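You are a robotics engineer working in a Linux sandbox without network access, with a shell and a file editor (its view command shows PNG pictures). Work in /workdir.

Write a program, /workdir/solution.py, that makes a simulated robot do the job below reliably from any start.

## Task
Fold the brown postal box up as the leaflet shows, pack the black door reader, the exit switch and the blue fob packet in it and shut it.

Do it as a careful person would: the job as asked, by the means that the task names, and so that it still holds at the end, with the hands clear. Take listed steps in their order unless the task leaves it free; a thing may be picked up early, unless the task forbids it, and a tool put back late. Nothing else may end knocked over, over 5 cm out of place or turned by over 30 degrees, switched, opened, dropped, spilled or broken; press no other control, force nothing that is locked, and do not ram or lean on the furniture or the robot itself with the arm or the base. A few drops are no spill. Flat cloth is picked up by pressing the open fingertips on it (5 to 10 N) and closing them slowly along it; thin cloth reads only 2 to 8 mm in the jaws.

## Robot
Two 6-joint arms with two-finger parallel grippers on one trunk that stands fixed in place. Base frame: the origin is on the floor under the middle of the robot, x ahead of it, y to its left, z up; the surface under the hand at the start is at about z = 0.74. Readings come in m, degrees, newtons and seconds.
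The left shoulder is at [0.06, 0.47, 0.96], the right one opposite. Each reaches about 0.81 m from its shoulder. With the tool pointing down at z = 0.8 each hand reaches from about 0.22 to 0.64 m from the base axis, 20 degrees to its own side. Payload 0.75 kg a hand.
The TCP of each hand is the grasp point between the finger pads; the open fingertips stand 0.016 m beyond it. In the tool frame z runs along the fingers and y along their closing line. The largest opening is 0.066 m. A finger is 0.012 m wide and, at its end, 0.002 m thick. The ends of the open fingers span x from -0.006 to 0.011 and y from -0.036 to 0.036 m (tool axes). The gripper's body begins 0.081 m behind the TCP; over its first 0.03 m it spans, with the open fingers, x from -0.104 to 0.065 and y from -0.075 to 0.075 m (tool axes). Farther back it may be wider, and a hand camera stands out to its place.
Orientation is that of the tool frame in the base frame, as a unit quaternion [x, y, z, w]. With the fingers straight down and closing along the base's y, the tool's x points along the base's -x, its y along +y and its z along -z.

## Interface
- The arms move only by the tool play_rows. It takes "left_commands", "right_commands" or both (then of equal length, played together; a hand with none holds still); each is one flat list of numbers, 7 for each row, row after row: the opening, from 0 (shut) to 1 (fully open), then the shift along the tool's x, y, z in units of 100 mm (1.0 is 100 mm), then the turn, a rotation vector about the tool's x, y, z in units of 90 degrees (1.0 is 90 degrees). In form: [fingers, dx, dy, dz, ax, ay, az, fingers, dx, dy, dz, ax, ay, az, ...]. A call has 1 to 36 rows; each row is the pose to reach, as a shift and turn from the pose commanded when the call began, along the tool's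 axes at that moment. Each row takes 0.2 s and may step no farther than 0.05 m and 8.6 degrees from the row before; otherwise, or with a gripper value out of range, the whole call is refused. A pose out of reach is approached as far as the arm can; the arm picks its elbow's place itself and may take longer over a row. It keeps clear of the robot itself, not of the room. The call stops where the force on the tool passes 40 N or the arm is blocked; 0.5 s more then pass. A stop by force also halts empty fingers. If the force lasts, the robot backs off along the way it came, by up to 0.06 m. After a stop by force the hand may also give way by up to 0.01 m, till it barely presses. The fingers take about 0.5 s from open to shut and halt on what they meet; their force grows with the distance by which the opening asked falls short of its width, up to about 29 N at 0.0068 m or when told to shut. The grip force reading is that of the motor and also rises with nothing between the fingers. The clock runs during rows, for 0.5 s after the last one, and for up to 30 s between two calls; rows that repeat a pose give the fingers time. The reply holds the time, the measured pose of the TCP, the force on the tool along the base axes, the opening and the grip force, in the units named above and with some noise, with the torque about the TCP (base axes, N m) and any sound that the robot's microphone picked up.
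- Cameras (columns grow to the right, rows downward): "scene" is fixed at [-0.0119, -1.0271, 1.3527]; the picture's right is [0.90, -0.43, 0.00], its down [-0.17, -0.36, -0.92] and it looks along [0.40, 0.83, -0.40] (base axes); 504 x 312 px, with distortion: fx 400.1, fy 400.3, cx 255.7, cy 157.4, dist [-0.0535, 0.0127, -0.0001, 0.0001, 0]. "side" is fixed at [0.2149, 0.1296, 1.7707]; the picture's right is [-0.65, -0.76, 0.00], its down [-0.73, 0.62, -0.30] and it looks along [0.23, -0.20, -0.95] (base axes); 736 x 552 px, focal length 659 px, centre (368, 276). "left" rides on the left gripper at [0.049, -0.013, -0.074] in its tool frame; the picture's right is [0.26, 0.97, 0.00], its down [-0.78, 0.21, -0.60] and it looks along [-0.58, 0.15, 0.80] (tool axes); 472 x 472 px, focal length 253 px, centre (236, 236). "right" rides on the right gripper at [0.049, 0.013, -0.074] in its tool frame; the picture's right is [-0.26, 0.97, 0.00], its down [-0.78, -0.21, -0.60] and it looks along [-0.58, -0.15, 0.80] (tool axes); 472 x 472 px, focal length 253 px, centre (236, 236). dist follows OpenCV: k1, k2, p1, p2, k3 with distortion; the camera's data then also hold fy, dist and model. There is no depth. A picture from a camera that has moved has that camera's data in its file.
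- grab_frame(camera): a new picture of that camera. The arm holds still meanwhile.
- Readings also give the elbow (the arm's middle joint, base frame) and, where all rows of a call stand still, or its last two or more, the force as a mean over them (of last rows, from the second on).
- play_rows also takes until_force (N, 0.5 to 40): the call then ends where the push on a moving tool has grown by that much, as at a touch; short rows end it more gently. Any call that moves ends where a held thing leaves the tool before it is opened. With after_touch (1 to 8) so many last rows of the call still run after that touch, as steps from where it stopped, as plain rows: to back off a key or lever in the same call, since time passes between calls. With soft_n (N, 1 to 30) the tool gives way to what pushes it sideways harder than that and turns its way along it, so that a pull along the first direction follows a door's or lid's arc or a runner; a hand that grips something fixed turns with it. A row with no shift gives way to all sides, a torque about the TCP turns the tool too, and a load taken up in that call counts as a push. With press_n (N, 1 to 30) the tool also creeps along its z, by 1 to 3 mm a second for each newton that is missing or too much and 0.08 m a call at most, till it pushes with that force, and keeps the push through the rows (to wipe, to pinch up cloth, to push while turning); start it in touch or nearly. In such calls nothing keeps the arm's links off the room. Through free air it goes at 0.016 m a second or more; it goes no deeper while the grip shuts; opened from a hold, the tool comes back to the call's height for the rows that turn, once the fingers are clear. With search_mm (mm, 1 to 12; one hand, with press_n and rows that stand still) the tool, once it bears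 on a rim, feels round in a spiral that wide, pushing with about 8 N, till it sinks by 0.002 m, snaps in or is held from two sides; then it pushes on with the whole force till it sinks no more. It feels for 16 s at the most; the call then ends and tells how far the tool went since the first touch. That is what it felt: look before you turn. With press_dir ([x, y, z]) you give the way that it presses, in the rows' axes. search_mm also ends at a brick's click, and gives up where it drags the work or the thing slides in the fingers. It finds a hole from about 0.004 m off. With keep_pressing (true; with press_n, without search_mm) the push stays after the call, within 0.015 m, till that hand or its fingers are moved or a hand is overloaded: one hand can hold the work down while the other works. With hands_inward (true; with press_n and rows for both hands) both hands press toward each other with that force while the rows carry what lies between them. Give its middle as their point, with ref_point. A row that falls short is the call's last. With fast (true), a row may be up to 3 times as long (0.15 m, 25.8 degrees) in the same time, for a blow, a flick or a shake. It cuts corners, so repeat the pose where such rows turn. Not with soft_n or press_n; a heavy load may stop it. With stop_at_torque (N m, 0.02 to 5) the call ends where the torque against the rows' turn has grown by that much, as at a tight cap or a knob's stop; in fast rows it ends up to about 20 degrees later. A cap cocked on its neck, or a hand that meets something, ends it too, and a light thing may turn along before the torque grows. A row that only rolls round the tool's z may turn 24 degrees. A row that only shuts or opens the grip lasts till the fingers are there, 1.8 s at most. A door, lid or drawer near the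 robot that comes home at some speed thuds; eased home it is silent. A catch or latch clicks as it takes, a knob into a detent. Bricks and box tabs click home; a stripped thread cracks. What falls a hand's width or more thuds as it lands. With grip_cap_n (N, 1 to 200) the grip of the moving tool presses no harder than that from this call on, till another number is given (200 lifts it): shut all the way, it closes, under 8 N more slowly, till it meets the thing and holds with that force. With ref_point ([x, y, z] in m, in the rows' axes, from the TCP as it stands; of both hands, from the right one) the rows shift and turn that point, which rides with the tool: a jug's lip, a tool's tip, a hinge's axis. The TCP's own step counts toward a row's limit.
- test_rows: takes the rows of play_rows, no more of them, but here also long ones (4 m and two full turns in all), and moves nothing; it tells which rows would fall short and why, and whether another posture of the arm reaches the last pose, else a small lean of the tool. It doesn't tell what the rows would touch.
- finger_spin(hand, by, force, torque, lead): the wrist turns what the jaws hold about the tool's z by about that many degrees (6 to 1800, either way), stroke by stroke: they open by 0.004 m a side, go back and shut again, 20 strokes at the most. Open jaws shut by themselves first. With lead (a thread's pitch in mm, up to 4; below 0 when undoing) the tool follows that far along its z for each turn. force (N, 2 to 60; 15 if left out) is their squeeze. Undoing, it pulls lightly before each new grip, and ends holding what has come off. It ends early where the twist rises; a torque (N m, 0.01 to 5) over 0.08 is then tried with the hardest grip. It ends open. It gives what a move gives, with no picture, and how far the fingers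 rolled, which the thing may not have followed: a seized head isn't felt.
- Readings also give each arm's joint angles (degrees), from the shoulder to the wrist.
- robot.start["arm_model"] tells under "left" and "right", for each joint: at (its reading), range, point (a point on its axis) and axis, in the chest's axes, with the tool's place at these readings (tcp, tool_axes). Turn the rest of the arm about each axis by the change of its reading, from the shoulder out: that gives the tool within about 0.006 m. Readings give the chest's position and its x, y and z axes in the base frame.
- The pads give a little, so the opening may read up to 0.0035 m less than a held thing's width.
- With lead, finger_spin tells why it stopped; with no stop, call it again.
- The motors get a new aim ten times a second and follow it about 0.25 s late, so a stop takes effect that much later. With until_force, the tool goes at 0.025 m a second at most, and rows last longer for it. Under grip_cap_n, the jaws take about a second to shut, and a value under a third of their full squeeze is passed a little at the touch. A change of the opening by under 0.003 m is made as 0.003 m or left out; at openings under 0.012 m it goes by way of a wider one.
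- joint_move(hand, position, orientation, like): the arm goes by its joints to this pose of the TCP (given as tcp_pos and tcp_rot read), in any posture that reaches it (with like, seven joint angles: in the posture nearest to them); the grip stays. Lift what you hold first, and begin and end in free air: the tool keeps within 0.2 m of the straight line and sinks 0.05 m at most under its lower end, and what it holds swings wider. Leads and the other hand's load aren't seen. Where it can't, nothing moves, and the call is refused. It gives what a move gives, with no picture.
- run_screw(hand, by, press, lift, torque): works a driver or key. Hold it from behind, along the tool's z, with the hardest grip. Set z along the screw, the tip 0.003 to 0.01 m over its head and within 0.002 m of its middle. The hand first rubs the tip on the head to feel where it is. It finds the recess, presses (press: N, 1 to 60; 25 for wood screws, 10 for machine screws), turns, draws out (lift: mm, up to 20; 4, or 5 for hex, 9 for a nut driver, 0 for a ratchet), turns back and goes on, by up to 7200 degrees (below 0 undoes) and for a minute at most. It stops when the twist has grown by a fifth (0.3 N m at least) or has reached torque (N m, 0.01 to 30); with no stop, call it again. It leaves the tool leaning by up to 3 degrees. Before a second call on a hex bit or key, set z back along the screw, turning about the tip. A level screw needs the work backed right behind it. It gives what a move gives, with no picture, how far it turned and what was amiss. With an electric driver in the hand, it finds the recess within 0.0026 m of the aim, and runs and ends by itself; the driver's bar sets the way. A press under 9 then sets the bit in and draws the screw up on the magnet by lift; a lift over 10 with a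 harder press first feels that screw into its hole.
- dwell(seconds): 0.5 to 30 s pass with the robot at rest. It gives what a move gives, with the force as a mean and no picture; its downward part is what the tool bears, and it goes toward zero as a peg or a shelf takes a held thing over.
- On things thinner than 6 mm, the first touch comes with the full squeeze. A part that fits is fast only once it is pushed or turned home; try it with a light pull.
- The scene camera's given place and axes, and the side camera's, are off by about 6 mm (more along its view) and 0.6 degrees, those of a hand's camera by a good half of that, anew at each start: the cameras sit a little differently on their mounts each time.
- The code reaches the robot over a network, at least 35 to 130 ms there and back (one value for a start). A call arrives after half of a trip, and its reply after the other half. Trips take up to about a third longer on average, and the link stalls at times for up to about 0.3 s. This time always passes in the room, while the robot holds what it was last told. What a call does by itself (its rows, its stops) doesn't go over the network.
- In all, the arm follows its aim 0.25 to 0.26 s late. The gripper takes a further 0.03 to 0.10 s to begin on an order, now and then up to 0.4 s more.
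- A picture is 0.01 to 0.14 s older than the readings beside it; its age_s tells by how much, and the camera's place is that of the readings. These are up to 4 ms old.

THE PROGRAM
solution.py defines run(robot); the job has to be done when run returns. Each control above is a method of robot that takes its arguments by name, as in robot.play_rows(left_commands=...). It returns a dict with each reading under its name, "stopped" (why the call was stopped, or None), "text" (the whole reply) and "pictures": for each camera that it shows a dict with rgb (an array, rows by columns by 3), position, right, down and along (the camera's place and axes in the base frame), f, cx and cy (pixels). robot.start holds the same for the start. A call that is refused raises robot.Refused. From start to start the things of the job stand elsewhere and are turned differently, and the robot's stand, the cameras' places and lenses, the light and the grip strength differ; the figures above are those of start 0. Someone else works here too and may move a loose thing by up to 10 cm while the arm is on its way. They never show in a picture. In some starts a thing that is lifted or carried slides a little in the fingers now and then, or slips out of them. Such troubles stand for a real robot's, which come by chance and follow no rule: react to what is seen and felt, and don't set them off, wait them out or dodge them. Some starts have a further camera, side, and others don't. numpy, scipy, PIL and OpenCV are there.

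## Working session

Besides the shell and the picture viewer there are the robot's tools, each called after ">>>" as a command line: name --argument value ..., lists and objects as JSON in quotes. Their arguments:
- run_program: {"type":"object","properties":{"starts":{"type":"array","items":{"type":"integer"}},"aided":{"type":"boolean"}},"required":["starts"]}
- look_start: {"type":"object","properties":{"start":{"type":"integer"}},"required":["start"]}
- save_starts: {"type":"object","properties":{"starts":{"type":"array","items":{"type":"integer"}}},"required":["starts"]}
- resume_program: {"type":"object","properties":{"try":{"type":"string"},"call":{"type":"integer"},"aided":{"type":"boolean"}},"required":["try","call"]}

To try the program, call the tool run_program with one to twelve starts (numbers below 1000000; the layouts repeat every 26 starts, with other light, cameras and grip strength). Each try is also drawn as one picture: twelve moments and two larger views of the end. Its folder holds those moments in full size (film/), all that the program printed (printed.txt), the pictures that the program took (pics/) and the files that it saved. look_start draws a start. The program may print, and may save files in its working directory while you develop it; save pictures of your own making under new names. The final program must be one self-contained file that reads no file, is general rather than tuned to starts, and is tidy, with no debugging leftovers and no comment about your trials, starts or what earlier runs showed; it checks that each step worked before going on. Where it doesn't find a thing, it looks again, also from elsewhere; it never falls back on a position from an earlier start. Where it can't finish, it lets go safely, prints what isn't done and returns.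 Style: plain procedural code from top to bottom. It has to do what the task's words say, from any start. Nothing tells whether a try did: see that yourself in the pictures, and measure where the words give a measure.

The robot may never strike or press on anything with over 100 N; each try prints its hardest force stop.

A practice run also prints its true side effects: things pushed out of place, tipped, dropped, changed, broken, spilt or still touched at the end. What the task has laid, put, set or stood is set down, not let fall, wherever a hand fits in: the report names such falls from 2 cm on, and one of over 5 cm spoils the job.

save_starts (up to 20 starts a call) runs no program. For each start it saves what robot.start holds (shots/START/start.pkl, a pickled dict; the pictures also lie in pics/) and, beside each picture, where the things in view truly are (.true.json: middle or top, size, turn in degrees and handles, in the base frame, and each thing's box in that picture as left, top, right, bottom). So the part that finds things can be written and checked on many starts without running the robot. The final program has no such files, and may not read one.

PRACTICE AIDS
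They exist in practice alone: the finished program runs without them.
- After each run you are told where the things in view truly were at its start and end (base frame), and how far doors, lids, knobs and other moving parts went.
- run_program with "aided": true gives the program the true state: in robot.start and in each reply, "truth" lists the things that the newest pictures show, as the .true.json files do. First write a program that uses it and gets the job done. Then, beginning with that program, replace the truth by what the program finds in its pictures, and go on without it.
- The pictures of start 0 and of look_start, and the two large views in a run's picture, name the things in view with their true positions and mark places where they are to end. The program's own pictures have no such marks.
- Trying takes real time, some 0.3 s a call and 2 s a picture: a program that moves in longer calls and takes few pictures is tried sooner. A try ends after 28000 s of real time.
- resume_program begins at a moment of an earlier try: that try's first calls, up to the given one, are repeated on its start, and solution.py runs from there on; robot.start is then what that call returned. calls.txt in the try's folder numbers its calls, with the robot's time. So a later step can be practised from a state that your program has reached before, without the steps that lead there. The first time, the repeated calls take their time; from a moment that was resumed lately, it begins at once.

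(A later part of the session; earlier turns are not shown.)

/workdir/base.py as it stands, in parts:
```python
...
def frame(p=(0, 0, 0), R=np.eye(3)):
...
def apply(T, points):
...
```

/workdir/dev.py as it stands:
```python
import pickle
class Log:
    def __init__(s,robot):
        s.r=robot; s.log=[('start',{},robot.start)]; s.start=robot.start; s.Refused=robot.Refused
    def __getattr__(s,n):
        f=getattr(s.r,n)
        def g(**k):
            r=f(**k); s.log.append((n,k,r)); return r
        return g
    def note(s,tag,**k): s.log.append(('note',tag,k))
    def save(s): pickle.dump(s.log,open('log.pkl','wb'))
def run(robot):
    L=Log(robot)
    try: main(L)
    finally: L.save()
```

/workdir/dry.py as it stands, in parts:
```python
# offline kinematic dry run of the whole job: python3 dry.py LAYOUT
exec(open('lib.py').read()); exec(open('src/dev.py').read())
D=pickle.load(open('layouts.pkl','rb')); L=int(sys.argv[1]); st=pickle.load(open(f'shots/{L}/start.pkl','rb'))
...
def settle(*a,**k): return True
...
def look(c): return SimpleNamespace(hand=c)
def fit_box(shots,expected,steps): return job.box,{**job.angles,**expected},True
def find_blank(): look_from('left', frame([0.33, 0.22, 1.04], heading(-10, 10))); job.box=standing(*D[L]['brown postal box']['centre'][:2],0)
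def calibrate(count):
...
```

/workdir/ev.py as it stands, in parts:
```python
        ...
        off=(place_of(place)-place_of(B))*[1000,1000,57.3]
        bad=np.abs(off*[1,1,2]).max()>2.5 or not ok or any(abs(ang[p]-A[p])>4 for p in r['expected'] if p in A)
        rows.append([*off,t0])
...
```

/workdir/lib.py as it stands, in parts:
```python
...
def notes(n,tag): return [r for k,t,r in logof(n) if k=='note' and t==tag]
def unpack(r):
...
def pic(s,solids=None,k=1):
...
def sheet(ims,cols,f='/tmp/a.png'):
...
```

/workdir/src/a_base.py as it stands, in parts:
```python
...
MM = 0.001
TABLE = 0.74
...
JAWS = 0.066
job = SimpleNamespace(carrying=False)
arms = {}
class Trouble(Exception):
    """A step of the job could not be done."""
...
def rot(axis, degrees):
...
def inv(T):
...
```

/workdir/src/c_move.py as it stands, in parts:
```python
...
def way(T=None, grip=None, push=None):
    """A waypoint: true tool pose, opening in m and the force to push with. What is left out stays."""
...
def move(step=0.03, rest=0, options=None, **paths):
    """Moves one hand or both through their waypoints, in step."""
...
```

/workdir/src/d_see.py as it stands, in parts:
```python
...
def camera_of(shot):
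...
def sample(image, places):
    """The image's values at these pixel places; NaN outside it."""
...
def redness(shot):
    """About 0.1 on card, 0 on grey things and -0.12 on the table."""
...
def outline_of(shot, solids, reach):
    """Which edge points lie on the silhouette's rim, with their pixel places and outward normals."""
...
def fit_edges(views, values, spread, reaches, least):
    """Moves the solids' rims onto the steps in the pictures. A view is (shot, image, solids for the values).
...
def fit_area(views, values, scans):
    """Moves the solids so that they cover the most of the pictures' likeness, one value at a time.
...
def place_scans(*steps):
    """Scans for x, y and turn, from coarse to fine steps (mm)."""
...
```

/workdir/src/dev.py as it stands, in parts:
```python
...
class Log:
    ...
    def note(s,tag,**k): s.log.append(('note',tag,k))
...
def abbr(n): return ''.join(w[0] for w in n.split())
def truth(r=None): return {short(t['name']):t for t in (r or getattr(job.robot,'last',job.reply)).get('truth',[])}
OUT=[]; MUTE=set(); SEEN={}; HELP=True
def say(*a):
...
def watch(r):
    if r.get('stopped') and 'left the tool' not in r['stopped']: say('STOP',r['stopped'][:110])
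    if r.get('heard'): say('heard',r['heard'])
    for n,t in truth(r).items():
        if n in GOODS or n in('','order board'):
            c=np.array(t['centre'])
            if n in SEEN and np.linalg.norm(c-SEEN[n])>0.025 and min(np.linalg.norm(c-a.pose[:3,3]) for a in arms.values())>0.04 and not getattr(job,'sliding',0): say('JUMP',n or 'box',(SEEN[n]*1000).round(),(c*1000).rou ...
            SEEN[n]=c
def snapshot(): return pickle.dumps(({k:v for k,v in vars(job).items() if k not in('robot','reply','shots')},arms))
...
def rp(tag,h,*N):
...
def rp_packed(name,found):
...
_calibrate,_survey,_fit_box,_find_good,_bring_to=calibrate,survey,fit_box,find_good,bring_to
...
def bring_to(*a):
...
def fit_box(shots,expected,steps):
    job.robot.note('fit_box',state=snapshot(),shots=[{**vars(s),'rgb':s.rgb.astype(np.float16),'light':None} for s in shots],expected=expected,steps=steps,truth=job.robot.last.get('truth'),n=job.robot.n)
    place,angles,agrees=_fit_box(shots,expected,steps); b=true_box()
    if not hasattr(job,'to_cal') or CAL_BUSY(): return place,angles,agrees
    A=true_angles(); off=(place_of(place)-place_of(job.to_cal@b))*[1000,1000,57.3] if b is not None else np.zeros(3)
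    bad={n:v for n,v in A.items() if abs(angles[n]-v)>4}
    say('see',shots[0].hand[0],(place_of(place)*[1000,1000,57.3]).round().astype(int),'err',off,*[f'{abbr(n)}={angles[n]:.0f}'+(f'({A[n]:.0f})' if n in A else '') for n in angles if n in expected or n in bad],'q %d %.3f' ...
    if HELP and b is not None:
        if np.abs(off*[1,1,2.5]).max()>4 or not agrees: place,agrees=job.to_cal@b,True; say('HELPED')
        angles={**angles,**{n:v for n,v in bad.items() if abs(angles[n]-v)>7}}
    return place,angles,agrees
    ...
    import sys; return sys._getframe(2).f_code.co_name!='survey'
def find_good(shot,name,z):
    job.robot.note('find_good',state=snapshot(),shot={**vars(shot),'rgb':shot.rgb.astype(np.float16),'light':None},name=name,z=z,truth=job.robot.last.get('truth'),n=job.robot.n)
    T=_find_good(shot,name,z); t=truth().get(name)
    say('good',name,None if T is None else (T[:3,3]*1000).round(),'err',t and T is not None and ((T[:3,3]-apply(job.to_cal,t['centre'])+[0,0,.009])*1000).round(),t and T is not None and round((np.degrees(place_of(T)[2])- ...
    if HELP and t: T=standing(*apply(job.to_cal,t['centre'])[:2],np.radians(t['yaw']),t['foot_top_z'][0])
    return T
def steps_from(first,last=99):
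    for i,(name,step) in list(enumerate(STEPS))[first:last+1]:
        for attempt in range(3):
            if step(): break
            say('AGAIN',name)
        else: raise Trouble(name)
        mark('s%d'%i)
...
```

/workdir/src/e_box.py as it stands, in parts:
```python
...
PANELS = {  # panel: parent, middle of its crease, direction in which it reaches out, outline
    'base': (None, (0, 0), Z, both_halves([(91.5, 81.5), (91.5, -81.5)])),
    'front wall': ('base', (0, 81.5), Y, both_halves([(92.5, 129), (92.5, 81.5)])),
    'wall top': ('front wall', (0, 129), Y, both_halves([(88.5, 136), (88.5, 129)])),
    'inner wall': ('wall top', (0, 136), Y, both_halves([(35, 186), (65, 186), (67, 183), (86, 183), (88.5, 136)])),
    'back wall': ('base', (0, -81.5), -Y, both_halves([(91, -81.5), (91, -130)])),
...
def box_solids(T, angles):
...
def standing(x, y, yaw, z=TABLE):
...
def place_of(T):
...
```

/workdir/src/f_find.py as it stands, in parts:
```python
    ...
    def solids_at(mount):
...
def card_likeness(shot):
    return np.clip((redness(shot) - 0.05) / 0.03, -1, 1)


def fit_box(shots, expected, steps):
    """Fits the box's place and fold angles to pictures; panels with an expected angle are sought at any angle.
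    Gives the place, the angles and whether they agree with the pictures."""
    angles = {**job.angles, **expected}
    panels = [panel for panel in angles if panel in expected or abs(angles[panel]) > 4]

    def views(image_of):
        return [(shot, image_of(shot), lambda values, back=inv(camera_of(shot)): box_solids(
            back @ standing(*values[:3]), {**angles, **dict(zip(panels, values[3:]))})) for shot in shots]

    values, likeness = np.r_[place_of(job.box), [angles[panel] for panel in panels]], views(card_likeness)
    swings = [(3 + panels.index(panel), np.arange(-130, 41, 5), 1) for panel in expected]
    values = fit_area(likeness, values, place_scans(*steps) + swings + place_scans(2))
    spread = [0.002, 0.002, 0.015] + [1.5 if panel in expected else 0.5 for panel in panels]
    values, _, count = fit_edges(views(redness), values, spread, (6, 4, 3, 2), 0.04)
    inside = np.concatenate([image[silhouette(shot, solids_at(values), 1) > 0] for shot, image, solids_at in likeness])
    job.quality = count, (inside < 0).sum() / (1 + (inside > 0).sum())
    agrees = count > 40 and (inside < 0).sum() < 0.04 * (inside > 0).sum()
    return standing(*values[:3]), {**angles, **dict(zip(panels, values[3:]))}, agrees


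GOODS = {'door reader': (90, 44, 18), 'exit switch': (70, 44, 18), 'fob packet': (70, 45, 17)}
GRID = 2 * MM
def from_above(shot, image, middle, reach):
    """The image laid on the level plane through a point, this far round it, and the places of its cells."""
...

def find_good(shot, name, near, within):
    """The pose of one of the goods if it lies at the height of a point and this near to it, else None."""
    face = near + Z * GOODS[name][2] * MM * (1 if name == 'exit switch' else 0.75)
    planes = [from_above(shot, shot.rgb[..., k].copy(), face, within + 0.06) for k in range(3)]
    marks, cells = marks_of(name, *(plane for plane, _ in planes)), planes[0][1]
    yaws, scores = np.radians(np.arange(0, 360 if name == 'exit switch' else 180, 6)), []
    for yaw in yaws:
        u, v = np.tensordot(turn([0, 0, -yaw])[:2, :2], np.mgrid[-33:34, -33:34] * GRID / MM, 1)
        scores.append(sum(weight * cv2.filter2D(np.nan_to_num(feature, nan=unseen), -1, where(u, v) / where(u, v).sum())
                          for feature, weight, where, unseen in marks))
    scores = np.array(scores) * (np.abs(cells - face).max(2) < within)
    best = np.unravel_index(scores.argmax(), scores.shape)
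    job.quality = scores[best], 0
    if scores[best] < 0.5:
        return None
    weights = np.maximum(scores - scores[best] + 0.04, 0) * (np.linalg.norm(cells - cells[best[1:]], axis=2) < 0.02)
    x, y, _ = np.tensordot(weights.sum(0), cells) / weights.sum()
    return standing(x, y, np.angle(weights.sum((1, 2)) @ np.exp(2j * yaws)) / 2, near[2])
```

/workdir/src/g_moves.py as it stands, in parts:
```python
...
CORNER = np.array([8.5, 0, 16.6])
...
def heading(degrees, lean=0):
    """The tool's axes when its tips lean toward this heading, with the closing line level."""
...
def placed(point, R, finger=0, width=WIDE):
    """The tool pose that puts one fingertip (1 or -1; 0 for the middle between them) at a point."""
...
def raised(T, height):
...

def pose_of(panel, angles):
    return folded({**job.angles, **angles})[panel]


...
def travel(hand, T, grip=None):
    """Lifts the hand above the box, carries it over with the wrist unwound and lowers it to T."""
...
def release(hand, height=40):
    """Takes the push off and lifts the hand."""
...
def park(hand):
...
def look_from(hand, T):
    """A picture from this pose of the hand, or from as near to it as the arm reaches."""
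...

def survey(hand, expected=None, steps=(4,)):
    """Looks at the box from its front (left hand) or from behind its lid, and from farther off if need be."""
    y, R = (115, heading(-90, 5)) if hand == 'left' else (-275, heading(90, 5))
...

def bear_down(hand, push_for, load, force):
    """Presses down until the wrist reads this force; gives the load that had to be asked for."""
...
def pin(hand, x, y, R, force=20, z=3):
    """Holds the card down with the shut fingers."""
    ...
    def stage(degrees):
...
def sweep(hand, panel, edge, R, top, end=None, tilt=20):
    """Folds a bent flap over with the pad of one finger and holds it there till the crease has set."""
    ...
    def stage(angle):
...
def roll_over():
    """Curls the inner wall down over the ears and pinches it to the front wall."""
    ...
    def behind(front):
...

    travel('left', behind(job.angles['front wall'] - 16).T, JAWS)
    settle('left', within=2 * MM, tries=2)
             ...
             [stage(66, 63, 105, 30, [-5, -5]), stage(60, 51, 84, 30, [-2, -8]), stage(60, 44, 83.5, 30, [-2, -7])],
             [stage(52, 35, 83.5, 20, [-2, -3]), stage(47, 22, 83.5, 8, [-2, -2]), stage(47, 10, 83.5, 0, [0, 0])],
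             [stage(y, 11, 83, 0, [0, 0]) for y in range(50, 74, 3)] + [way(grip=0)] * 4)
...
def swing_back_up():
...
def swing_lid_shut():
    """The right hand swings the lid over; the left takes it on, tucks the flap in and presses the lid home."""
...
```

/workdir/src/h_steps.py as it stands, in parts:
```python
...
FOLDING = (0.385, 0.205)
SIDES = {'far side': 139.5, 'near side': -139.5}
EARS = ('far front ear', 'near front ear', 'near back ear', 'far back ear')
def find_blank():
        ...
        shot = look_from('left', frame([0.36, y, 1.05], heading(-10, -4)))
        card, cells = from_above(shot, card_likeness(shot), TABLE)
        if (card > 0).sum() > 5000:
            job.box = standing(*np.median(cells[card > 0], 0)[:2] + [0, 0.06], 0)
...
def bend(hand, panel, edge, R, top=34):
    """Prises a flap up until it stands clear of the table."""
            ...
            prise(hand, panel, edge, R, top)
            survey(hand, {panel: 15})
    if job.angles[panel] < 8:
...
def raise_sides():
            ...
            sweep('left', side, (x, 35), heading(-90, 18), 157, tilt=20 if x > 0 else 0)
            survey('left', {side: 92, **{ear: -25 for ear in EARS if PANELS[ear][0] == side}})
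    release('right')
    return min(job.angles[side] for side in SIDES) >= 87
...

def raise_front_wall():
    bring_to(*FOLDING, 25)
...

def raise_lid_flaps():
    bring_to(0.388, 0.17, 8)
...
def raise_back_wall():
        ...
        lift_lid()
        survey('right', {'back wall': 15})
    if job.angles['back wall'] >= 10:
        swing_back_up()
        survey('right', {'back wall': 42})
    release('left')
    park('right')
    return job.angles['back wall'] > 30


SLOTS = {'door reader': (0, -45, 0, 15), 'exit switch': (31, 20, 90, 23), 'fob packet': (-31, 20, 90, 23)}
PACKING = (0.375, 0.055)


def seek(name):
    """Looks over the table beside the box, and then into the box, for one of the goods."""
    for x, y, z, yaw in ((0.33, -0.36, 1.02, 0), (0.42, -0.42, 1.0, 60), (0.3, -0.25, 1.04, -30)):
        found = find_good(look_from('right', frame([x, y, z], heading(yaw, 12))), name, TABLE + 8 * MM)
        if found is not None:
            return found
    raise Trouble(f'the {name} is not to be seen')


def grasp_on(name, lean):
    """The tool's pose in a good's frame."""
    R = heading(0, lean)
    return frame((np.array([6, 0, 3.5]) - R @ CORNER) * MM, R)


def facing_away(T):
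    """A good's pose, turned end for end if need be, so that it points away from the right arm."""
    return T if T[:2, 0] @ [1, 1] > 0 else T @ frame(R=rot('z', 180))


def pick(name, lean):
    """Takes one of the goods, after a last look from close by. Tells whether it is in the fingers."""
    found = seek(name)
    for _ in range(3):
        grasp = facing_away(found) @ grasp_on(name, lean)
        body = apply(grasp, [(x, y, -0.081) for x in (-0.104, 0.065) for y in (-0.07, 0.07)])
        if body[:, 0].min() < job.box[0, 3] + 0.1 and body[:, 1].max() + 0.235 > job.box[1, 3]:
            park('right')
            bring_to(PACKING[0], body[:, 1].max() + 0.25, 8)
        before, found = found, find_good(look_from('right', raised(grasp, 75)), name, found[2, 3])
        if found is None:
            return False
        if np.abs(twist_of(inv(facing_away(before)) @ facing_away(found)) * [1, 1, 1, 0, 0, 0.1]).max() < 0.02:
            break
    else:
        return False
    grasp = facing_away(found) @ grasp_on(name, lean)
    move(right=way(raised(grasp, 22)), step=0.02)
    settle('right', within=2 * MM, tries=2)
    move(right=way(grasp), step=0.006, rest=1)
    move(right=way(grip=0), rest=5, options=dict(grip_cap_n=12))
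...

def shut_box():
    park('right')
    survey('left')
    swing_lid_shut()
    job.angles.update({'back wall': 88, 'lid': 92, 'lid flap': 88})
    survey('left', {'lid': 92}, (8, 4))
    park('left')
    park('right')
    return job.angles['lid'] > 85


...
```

```bash
cd /workdir && python3 - <<'E'
import re
def sub(f,old,new):
    s=open(f).read(); assert s.count(old)==1,(f,old[:50],s.count(old)); open(f,'w').write(s.replace(old,new))
def cut(f,a,b,new):
    s=open(f).read(); i=s.index(a); j=s.index(b,i) if b else len(s); open(f,'w').write(s[:i]+new+s[j:])
# --- vision
cut('src/f_find.py','def fit_box','GOODS = {','''def fit_box(shots, expected, steps):
    """Fits the box's place and fold angles to pictures; panels with an expected angle are sought at any angle.
    Gives the place, the angles and whether they agree with the pictures."""
    angles = {**job.angles, **expected}
    panels = [panel for panel in PANELS if panel in expected or abs(angles.get(panel, 0)) > 4]

    def views(image_of):
        return [(shot, image_of(shot), lambda values, back=inv(camera_of(shot)): box_solids(
            back @ standing(*values[:3]), {**angles, **dict(zip(panels, values[3:]))})) for shot in shots]

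    values = np.r_[place_of(job.box), [angles[panel] for panel in panels]]
    swings = [(3 + panels.index(panel), np.arange(-130, 71, 5), 1) for panel in expected]
    values = fit_area(views(card_likeness), values, place_scans(*steps) + swings + place_scans(2))
    spread = [0.003, 0.003, 0.02] + [3 if panel in expected else 0.4 for panel in panels]
    values, _, count = fit_edges(views(redness), values, spread, (6, 4, 3, 2), 0.04)
    seen = sum(np.isfinite(sample(image, outline_of(shot, solids_at(values), 2)[1])).sum() for shot, image, solids_at in views(redness))
    job.quality = count, count / max(seen, 1)
    return standing(*values[:3]), {**angles, **dict(zip(panels, values[3:]))}, count > max(40, 0.6 * seen)


''')
sub('src/f_find.py',"    return np.clip((redness(shot) - 0.05) / 0.03, -1, 1)","    likeness = np.clip((redness(shot) - 0.05) / 0.03, -1, 1)\n    return cv2.dilate(np.nan_to_num(likeness, nan=-1), np.ones((3, 3))) + 0 * likeness")
# --- moves
cut('src/g_moves.py','def survey','def bear_down','''def survey(hand, expected=None, steps=(4,), aslant=False):
    """Looks at the box from its front (left hand) or from behind its lid, and from farther off if need be.
    Aslant adds a picture from where the hand stands."""
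    expected, shots = expected or {}, [look(hand)] if aslant else []
    middle = 0.35 * sum(PANELS[panel][1][0] for panel in expected) / max(1, len(expected))
    y, R = (115, heading(-90, 5)) if hand == 'left' else (-275, heading(90, 5))
    for x, out, z in ((middle, 1, 185), (-40, 1.15, 240), (40, 1.15, 240)):
        shots = shots[-1:] + [look_from(hand, placed(np.array([x, y * out, z + (job.angles['back wall'] > 25) * 40]), R))]
        place, angles, agrees = fit_box(shots, expected, steps)
        if agrees:
            job.box, job.angles = place, angles
            return
        steps = (30, 15, 8, 4)
    raise Trouble('the box is not to be seen')


''')
sub('src/g_moves.py','def pose_of','''def backed(T, distance):
    return T @ frame([0, 0, -distance * MM])


def pose_of''')
cut('src/g_moves.py',"    travel('left', behind(job.angles['front wall'] - 16).T, JAWS)","             [stage(52, 35, 83.5","""    front = job.angles['front wall']
    if job.angles['wall top'] < 25:
        start = behind(front - 16)
        upright = [behind(angle) for angle in np.linspace(front, 88, 5)] + [stage(66, 63, 105, 30, [-5, -5])]
    else:
        start, upright = stage(78, 68, 200, 30, [0, 0]), [stage(52, 68, 112, 30, [-2, 0]), stage(48, 62, 86, 30, [-4, 0])]
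    travel('left', start.T, JAWS)
    settle('left', within=2 * MM, tries=2)
    parts = (upright + [stage(60, 51, 84, 30, [-2, -8]), stage(60, 44, 83.5, 30, [-2, -7])],
""")
# --- steps
f='src/h_steps.py'
sub(f,"card, cells = from_above(shot, card_likeness(shot), TABLE)","card, cells = from_above(shot, card_likeness(shot), np.array([0.42, 0.08, TABLE]), 0.36)")
sub(f,"(card > 0).sum() > 5000","(card > 0).sum() > 2500")
sub(f,"survey(hand, {panel: 15})","survey(hand, {panel: 15}, aslant=True)")
sub(f,"""            survey('left', {side: 92, **{ear: -25 for ear in EARS if PANELS[ear][0] == side}})
""","""            front, back = (side.replace('side', end) for end in ('front ear', 'back ear'))
            job.angles[back] = -35
            survey('left', {side: 92, front: -35})
            job.angles[back] = job.angles[front]
""")
cut(f,'def raise_front_wall','def raise_lid_flaps','''def hold_base():
    if not np.any(arms['right'].push):
        pin('right', 5, -58, heading(75, 44))


def raise_front_wall():
    if not np.any(arms['right'].push):
        bring_to(*FOLDING, 25)
        bend('left', 'inner wall', (0, 183), heading(0), 45)
    hold_base()
    sweep('left', 'front wall', (0, 183), heading(0), 88, 'inner wall')
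    survey('left', {'front wall': 46, 'inner wall': job.angles['inner wall']})
    return job.angles['front wall'] >= 35


def roll_front_wall():
    if job.angles['front wall'] < 80:
        hold_base()
        roll_over()
        release('right')
        park('right')
    job.angles.update({panel: 90 for panel in ('wall top', 'inner wall', *SIDES, *EARS)})
    survey('left', {'front wall': 90})
    if job.angles['front wall'] < 80:
        job.angles.update({'wall top': 50, 'inner wall': 63})
        survey('left', {'front wall': 52}, (8, 4))
        return False
    job.angles['front wall'] = 90
    pin('left', 0, 79, heading(-90, -10), 12, 53)
    move(left=way(push=-18 * Z), rest=2)
    rp('seat', 'left', 'front wall', 'wall top', 'inner wall')
    release('left')
    return True


''')
sub(f,"""        survey('right', {'back wall': 15})
    if job.angles['back wall'] >= 10:
        swing_back_up()
        survey('right', {'back wall': 42})
    release('left')
    park('right')
""","""        survey('right', {'back wall': 15})
    if job.angles['back wall'] >= 10:
        swing_back_up()
        job.angles['back wall'] = 42
    park('right')
    release('left')
    survey('left', {'back wall': job.angles['back wall']})
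""")
cut(f,'def seek','def shut_box','''def seek(name):
    """Looks over the table beside the box, and then over the box, for one of the goods."""
    for x, y, lean in ((0.41, -0.4, 3), (0.41, -0.28, 3), (0.41, -0.52, 3), (0.41, -0.16, 3), (0.33, -0.06, 15), (0.5, -0.2, 20)):
        shot = look_from('right', frame([x, y, 1.0], heading(90, lean)))
        found = find_good(shot, name, np.array([0.43, y + 0.004 * lean, BOARD]), 0.25)
        if found is not None:
            return found
    raise Trouble(f'the {name} is not to be seen')


def grasp_on(good, lean):
    """The tool's pose for taking a good that lies at this pose, leaning away from the right arm."""
    R = heading(0 if good[:2, 0] @ [1, 1] > 0 else 180, lean)
    return good @ frame(np.array([0, 0, 3.5 * MM]) - R @ (CORNER - [6, 0, 0]) * MM + Z * 6 * MM * np.sin(np.radians(lean)), R)


def apart(A, B):
    """How far two poses of a good differ, in mm at its middle or its ends."""
    x, y, yaw = place_of(inv(A) @ B)
    return max(np.hypot(x, y) / MM, 45 * abs(np.sin(yaw)))


def make_room(grasp):
    """Slides the box off if its lid would be in the way of the hand."""
    body = apply(grasp, [(x, y, -0.081) for x in (-0.104, 0.065) for y in (-0.07, 0.07)])
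    body += np.outer(np.maximum(0, TABLE + 0.14 - body[:, 2]), grasp[:3, 2] / grasp[2, 2])
    x, y, _ = place_of(job.box)
    clear = body[:, 1].max() + 0.25
    if grasp[1, 3] < y - 0.09 and y < clear and body[:, 0].min() < x + 0.11 and body[:, 0].max() > x - 0.11:
        park('right')
        bring_to(PACKING[0], clear + 0.01, 8)
        park('left')


def home_in(name, lean):
    """Brings the open hand to just above one of the goods, by looks from ever nearer. Gives its pose, or None."""
    found, change = seek(name), 100
    for _ in range(8):
        grasp, close = grasp_on(found, lean), change < 20
        if close:
            move(right=way(backed(grasp, 35)), step=0.02)
            settle('right', within=2 * MM, tries=2)
            shot = look('right')
        else:
            make_room(grasp)
            shot = look_from('right', backed(grasp, 110))
        before, found = found, find_good(shot, name, found[:3, 3], 0.13)
        change = 100 if found is None else apart(before, found)
        if close and change < 5:
            return found
        if close and change >= 20:
            move(right=way(backed(grasp, 110)))
        if found is None:
            break
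    return None


def holding(name):
    return abs(arms['right'].width / MM - GOODS[name][1]) < 5 and job.reply['right_grasp_force'] > 4


def pick(name, lean):
    """Takes one of the goods up. Gives its pose in the tool's frame, or None."""
    arm, found = arms['right'], home_in(name, lean)
    if found is None:
        return None
    grasp = grasp_on(found, lean)
    move(right=[way(backed(grasp, 24), 0.057), way(), way(raised(grasp, 3))], step=0.006)
    rp('lowered', 'right')
    if arm.pose[2, 3] - arm.aim[2, 3] < 5 * MM:
        move(right=way(raised(grasp, -10)), step=0.004)
        rp('touched', 'right')
        sunk = min(0, max(arm.pose[2, 3] - grasp[2, 3] + 3.5 * MM, TABLE - BOARD))
        move(right=way(raised(grasp, sunk / MM)), step=0.004)
        move(right=way(grip=0), rest=5, options=dict(grip_cap_n=12))
        rp('gripped', 'right')
        held = inv(arm.pose) @ raised(found, sunk / MM)
        if holding(name):
            job.carrying = True
            move(right=[way(raised(arm.aim, 8)), way(backed(raised(grasp, 8), 110))], step=0.015)
            return held
    open_hand(0.057)
    return None


def open_hand(width):
    """Lets go with the right hand and draws it back."""
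    job.carrying = False
    move(right=[way(grip=width), way(push=[0, 0, 0]), way()], options=dict(grip_cap_n=200))
    move(right=[way(backed(arms['right'].aim, 25)), way(raised(backed(arms['right'].aim, 25), 40))], step=0.012)


def pack(name):
    x, y, yaw, lean = SLOTS[name]
    if job.box[1, 3] > 0.15:
        bring_to(*PACKING, 8)
    park('left')
    arm, held = arms['right'], pick(name, lean)
    if held is None:
        return False
    if abs(job.box[1, 3] - PACKING[1]) > 0.012:
        travel('right', frame([0.36, -0.36, 0.96], arm.aim[:3, :3]))
        bring_to(*PACKING, 8)
        park('left')
    goal = job.box @ frame(np.array([x, y, 3]) * MM, rot('z', yaw))
    T = grasp_on(goal, lean)
    if holding(name):
        travel('right', raised(T, 65))
    if holding(name):
        settle('right', within=2 * MM, tries=2)
        seen = find_good(look('right'), name, (arm.pose @ held)[:3, 3], 0.04)
        rp('carried', 'right')
        if seen is not None:
            slid = inv(goal) @ T @ inv(arm.pose) @ seen
            T = frame(goal[:3, 0] * -slid[0, 3]) @ T
        move(right=[way(raised(T, 10)), way()], step=0.012)
    if not holding(name):
        open_hand(JAWS)
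        return False
    job.carrying = False
    move(right=[way(raised(T, -2)), way(push=-3 * Z), way()], step=0.003)
    rp('set down', 'right')
    open_hand(0.054)
    found = find_good(look_from('right', backed(T, 110)), name, goal[:3, 3], 0.06)
    rp_packed(name, found)
    return found is not None and apart(found, goal) < 10


''')
sub(f,"PACKING = (0.375, 0.055)","PACKING = (0.375, 0.055)\nBOARD = TABLE + 8 * MM")
sub(f,"""    swing_lid_shut()
    job.angles.update({'back wall': 88, 'lid': 92, 'lid flap': 88})
    survey('left', {'lid': 92}, (8, 4))
    park('left')
    park('right')
    return job.angles['lid'] > 85
""","""    swing_lid_shut()
    park('right')
    job.angles.update({'back wall': 88, 'lid': 92, 'lid flap': 88})
    survey('left', {'lid': 92}, (8, 4))
    park('left')
    return job.angles['lid'] > 85
""")
# --- dev
f='src/dev.py'
cut(f,'def find_good','def steps_from','''def find_good(shot,name,near,within):
    job.robot.note('find_good',state=snapshot(),shot={**vars(shot),'rgb':shot.rgb.astype(np.float16),'light':None},name=name,near=near,within=within,truth=job.robot.last.get('truth'),n=job.robot.n)
    T=_find_good(shot,name,near,within); t=truth().get(name)
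    say('good',abbr(name),None if T is None else (T[:3,3]*1000).round(),'err',t and T is not None and ((T[:3,3]-apply(job.to_cal,t['centre'])+[0,0,.009])*1000).round(),t and T is not None and round((np.degrees(place_of(T)[2])-t['yaw']+90)%180-90),'q %.2f'%job.quality[0])
    return T
''')
sub(f,"for a in arms.values())>0.04 and not","for a in arms.values())>0.04 and not job.carrying and not")
sub(f,"HELP=True","HELP=False")
sub(f,"'q %d %.3f'%job.quality","'q %d %.2f'%job.quality")
sub('dry.py',"def find_good(shot,name,z):\n","def holding(name): return True\ndef find_good(shot,name,near,within):\n    if within<0.1: return None if within<0.05 else standing(*near[:2],np.radians(SLOTS[name][2]))\n")
sub('dry.py',"frame([0.33, 0.22, 1.04], heading(-10, 10))","frame([0.36, 0.18, 1.05], heading(-10, -4))")
E
python3 ev.py 054 057 | tail -25; cat > /tmp/v.py <<'E'
exec(open('lib.py').read())
ims=[]
for r in notes('058_start101','fit_box'):
    S=unpack(r); place,ang,ok=fit_box(S,{},r['steps']); print(place_of(job.box),place_of(place),job.quality,ok); ims.append(pic(S[0],box_solids(inv(camera_of(S[0]))@place,ang)))
for d in (102,103,105,116):
    r=notes('058_start%d'%d,'fit_box')[0]; S=unpack(r); place,ang,ok=fit_box(S,{},r['steps']); print(place_of(job.box),place_of(place),job.quality,ok); ims.append(pic(S[0],box_solids(inv(camera_of(S[0]))@place,ang)))
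sheet(ims[:2]+ims[-2:],4)
E
python3 /tmp/v.py
```

```text
054_start27 129 [-0.1  1.   0.1] ns=93(92) nfe=-31(-31) nbe=-25(-31) [192.     0.71] 
054_start27 144 [-0.2  0.7  0.2] ffe=88(91) [202.     0.56] NO
054_start27 155 [-0.2  1.9  0.1] nfe=88(89) [204.    0.6] NO
054_start27 217 [-1.2  8.7 -0.1] fw=61(52) wt=87(50) iw=117(63) [131.     0.58] NO
054_start27 227 [ 0.2 20.   0.1] fw=72(51) wt=80(18) iw=95(68) [79.    0.49] NO
054_start27 237 [-0.5  5.2  0. ] fw=54(51) wt=59(19) iw=60(67) [144.     0.76] 
054_start31 4 [ 12.6 -17.6   1.6] [131.     0.72] 
054_start31 75 [-0.1  0.4  0.1] fs=20(15) [287.     0.89] 
054_start31 114 [-0.7  0.1 -0.2] fs=94(94) ffe=-42(-40) fbe=-19(-40) [143.     0.59] NO
054_start31 130 [ 0.5 -2.7  0.3] ns=113(154) nfe=-1(-59) nbe=-25(-61) [129.     0.55] NO
054_start31 144 [ 1.3 -0.2 -0.1] ffe=88(90) [172.     0.55] NO
054_start31 155 [ 0.2 -0.1 -0. ] nfe=88(-41) [197.     0.67] 
054_start31 167 [ 1.6 -2.4 -0.1] nbe=88(-30) [210.     0.53] NO
054_start31 180 [-23.8 -28.6  17.1] fbe=88(-2) [12.    0.04] NO
054_start31 226 [ 0.6 -1.8 -0.1] [130.     0.56] NO
054_start31 277 [ 0.1  0.2 -0.1] fw=90(90) wt=85(70) iw=95(108) [125.     0.91] 
054_start31 443 [ 1.5 -3.9 -0.7] bw=43(42) [108.     0.89] 
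054_start31 453 [  1.3 -41.8  -0.2] [64.    0.25] NO
054_start50 4 [ 4.1  3.9 -4.5] [101.     0.59] NO
054_start50 129 [ 0.3 -0.1 -0.1] fs=96(95) ffe=-41(-41) fbe=-19(-41) [139.     0.65] 
054_start50 145 [ 0.2 -0.4  0.1] ns=111(154) nfe=-2(-59) nbe=-25(-62) [165.     0.71] 
054_start50 160 [ 0.9 -0.5 -0.2] ffe=88(90) [167.     0.55] NO
057_start27 223 [-0.4  1.1  0.2] fw=90(90) wt=85(80) iw=95(99) [128.     0.86] 
057_start27 368 [0.3 4.1 0.1] bw=41(42) [107.     0.88] 
68 median abs [0.42 1.04 0.11 0.12] p90 [1.85 3.94 0.26 0.19]
[0.41 0.16 0.  ] [ 0.44  0.07 -0.  ] (223, np.float64(0.6716867469879518)) True
[0.4  0.22 0.  ] [0.44 0.06 0.  ] (156, np.float64(0.7155963302752294)) True
[0.42 0.12 0.  ] [0.45 0.07 0.  ] (291, np.float64(0.7597911227154047)) True
[0.38 0.12 0.  ] [ 0.36  0.05 -0.05] (108, np.float64(0.5806451612903226)) False
[0.4  0.17 0.  ] [0.41 0.11 0.01] (244, np.float64(0.6991404011461319)) True
[0.38 0.18 0.  ] [ 0.37  0.15 -0.  ] (131, np.float64(0.6822916666666666)) True
[0.52 0.24 0.  ] [ 0.52  0.2  -0.  ] (218, np.float64(0.5532994923857868)) False
```

View /tmp/a.png

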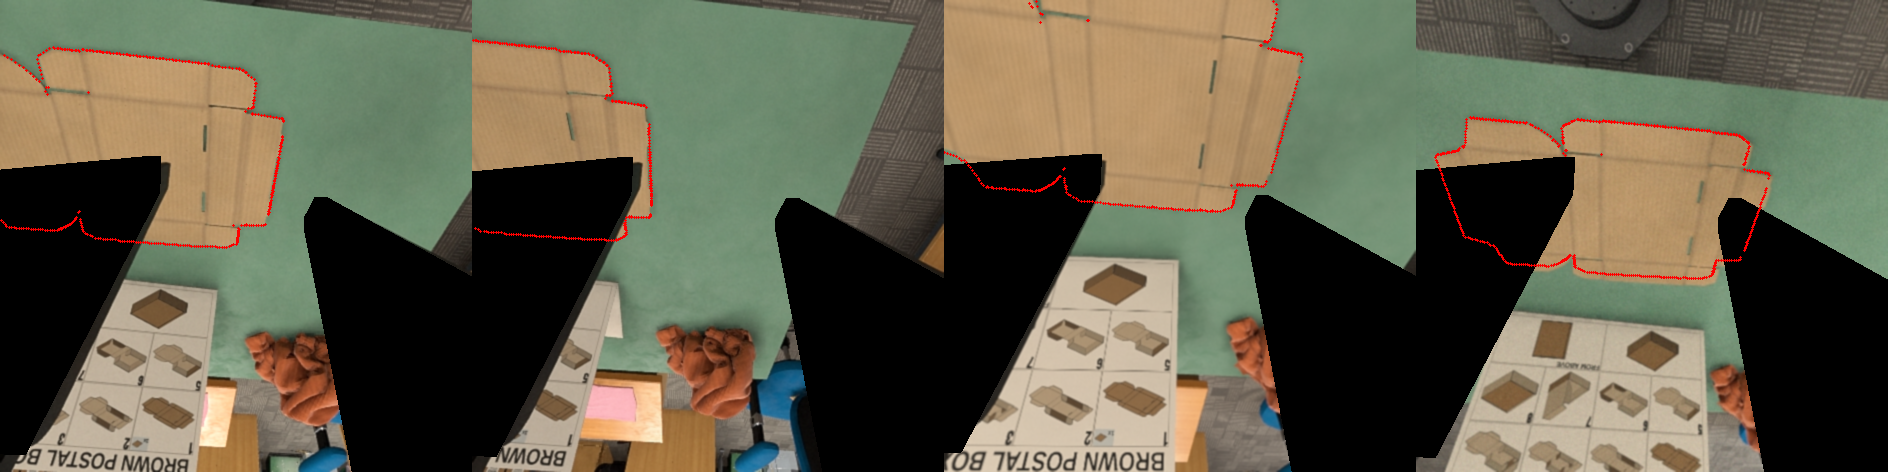

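```bash
cd /workdir && cat > ed.py <<'E'
def sub(f,old,new):
    f='/workdir/'+f; s=open(f).read(); assert s.count(old)==1,(f,old[:50],s.count(old)); open(f,'w').write(s.replace(old,new))
def cut(f,a,b,new):
    f='/workdir/'+f; s=open(f).read(); i=s.index(a); j=s.index(b,i) if b else len(s); open(f,'w').write(s[:i]+new+s[j:])
E
python3 - <<'E'
from ed import *
cut('src/f_find.py',"    values, _, count = fit_edges(views(redness), values, spread, (6, 4, 3, 2), 0.04)","GOODS = {","""    values = fit_edges(views(redness), values, spread, (6, 4, 3, 2), 0.04)[0]
    falls = []
    for shot, image, solids_at in views(redness):
        _, at, normal = outline_of(shot, solids_at(values), 4)
        falls += list(sample(image, at - 4 * normal) - sample(image, at + 4 * normal))
    seen, right = np.isfinite(falls).sum(), (np.array(falls) > 0.05).sum()
    job.quality = right, right / max(seen, 1)
    return standing(*values[:3]), {**angles, **dict(zip(panels, values[3:]))}, right > max(40, 0.72 * seen)


""")
sub('ev.py',"bad=np.abs(off*[1,1,2]).max()>2.5 or","bad=job.quality[1]<0.9 or np.abs(off*[1,1,2]).max()>2.5 or")
E
python3 ev.py 054 057; python3 /tmp/v.py; for l in 1 21 5; do python3 dry.py $l 7; done
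```

```text
054_start27 114 [-0.1  1.   0.1] fs=95(94) ffe=-40(-40) fbe=-20(-40) [172.     0.94] 
054_start27 129 [-0.1  1.   0.1] ns=93(92) nfe=-31(-31) nbe=-25(-31) [241.     0.95] 
054_start27 144 [-0.2  0.7  0.2] ffe=88(91) [262.     0.83] 
054_start27 155 [-0.2  1.9  0.1] nfe=88(89) [252.     0.85] 
054_start27 164 [0.1 1.6 0.1] nbe=88(92) [244.     0.85] 
054_start27 191 [-0.3  1.1  0.1] iw=25(21) [269.     0.89] 
054_start27 217 [-1.2  8.7 -0.1] fw=61(52) wt=87(50) iw=117(63) [171.     0.78] 
054_start27 227 [ 0.2 20.   0.1] fw=72(51) wt=80(18) iw=95(68) [112.     0.77] 
054_start27 237 [-0.5  5.2  0. ] fw=54(51) wt=59(19) iw=60(67) [171.     0.92] 
054_start31 4 [ 12.6 -17.6   1.6] [175.   1.] 
054_start31 75 [-0.1  0.4  0.1] fs=20(15) [298.   1.] 
054_start31 114 [-0.7  0.1 -0.2] fs=94(94) ffe=-42(-40) fbe=-19(-40) [208.     0.93] 
054_start31 130 [ 0.5 -2.7  0.3] ns=113(154) nfe=-1(-59) nbe=-25(-61) [207.     0.97] 
054_start31 144 [ 1.3 -0.2 -0.1] ffe=88(90) [246.     0.84] 
054_start31 155 [ 0.2 -0.1 -0. ] nfe=88(-41) [248.     0.92] 
054_start31 167 [ 1.6 -2.4 -0.1] nbe=88(-30) [285.     0.78] 
054_start31 180 [-23.8 -28.6  17.1] fbe=88(-2) [34.    0.12] NO
054_start31 277 [ 0.1  0.2 -0.1] fw=90(90) wt=85(70) iw=95(108) [130.   1.] 
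054_start31 443 [ 1.5 -3.9 -0.7] bw=43(42) [118.   1.] 
054_start31 453 [  1.3 -41.8  -0.2] [124.     0.55] NO
054_start50 4 [ 4.1  3.9 -4.5] [161.     0.99] 
054_start50 129 [ 0.3 -0.1 -0.1] fs=96(95) ffe=-41(-41) fbe=-19(-41) [178.     0.92] 
054_start50 145 [ 0.2 -0.4  0.1] ns=111(154) nfe=-2(-59) nbe=-25(-62) [209.     0.95] 
054_start50 160 [ 0.9 -0.5 -0.2] ffe=88(90) [246.     0.86] 
057_start27 223 [-0.4  1.1  0.2] fw=90(90) wt=85(80) iw=95(99) [145.     0.99] 
057_start27 368 [0.3 4.1 0.1] bw=41(42) [116.     0.99] 
68 median abs [0.42 1.04 0.11 0.13] p90 [1.85 3.94 0.26 0.2 ]
[0.41 0.16 0.  ] [ 0.44  0.07 -0.  ] (np.int64(320), np.float64(0.9968847352024922)) True
[0.4  0.22 0.  ] [0.44 0.06 0.  ] (np.int64(212), np.float64(0.9953051643192489)) True
[0.42 0.12 0.  ] [0.45 0.07 0.  ] (np.int64(361), np.float64(0.9972375690607734)) True
[0.38 0.12 0.  ] [ 0.36  0.05 -0.05] (np.int64(176), np.float64(1.0)) True
[0.4  0.17 0.  ] [0.41 0.11 0.01] (np.int64(339), np.float64(0.9912280701754386)) True
[0.38 0.18 0.  ] [ 0.37  0.15 -0.  ] (np.int64(174), np.float64(0.9560439560439561)) True
[0.52 0.24 0.  ] [ 0.52  0.2  -0.  ] (np.int64(295), np.float64(0.7662337662337663)) True
pack the door reader rows 184 | gap 192  | reach 0.578  | limit 16  | j5 8 ('right', 'pick', array([ -41., -453.,   20.])) {}
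pack the exit switch rows 129 | gap 167  | reach 0.580  | limit 7  | j5 15  {}
pack the fob packet rows 262 | gap 146  | reach 0.575  | limit 16  | j5 23  {}
shut the box rows 249 | gap 57  | reach 0.540  | limit 28  | j5 32  {('park', 'r', 'l'): -8, ('park', 'r', 'lf'): -18}
pack the door reader rows 180 | gap 192  | reach 0.578  | limit 14  | j5 43  {}
pack the exit switch rows 200 | gap 158  | reach 0.589 ('right', 'pack', array([31., 16., 90.])) | limit 4  | j5 46  {}
pack the fob packet rows 102 | gap 137  | reach 0.578  | limit 14  | j5 36  {}
shut the box rows 249 | gap 57  | reach 0.548  | limit 26  | j5 32  {('park', 'r', 'l'): -8, ('park', 'r', 'lf'): -18}
pack the door reader rows 176 | gap 192  | reach 0.578  | limit 16  | j5 13  {}
pack the exit switch rows 110 | gap 167  | reach 0.580  | limit 7  | j5 23  {}
pack the fob packet rows 104 | gap 146  | reach 0.575  | limit 16  | j5 31  {}
shut the box rows 249 | gap 57  | reach 0.540  | limit 28  | j5 32  {('park', 'r', 'l'): -8, ('park', 'r', 'lf'): -18}
```

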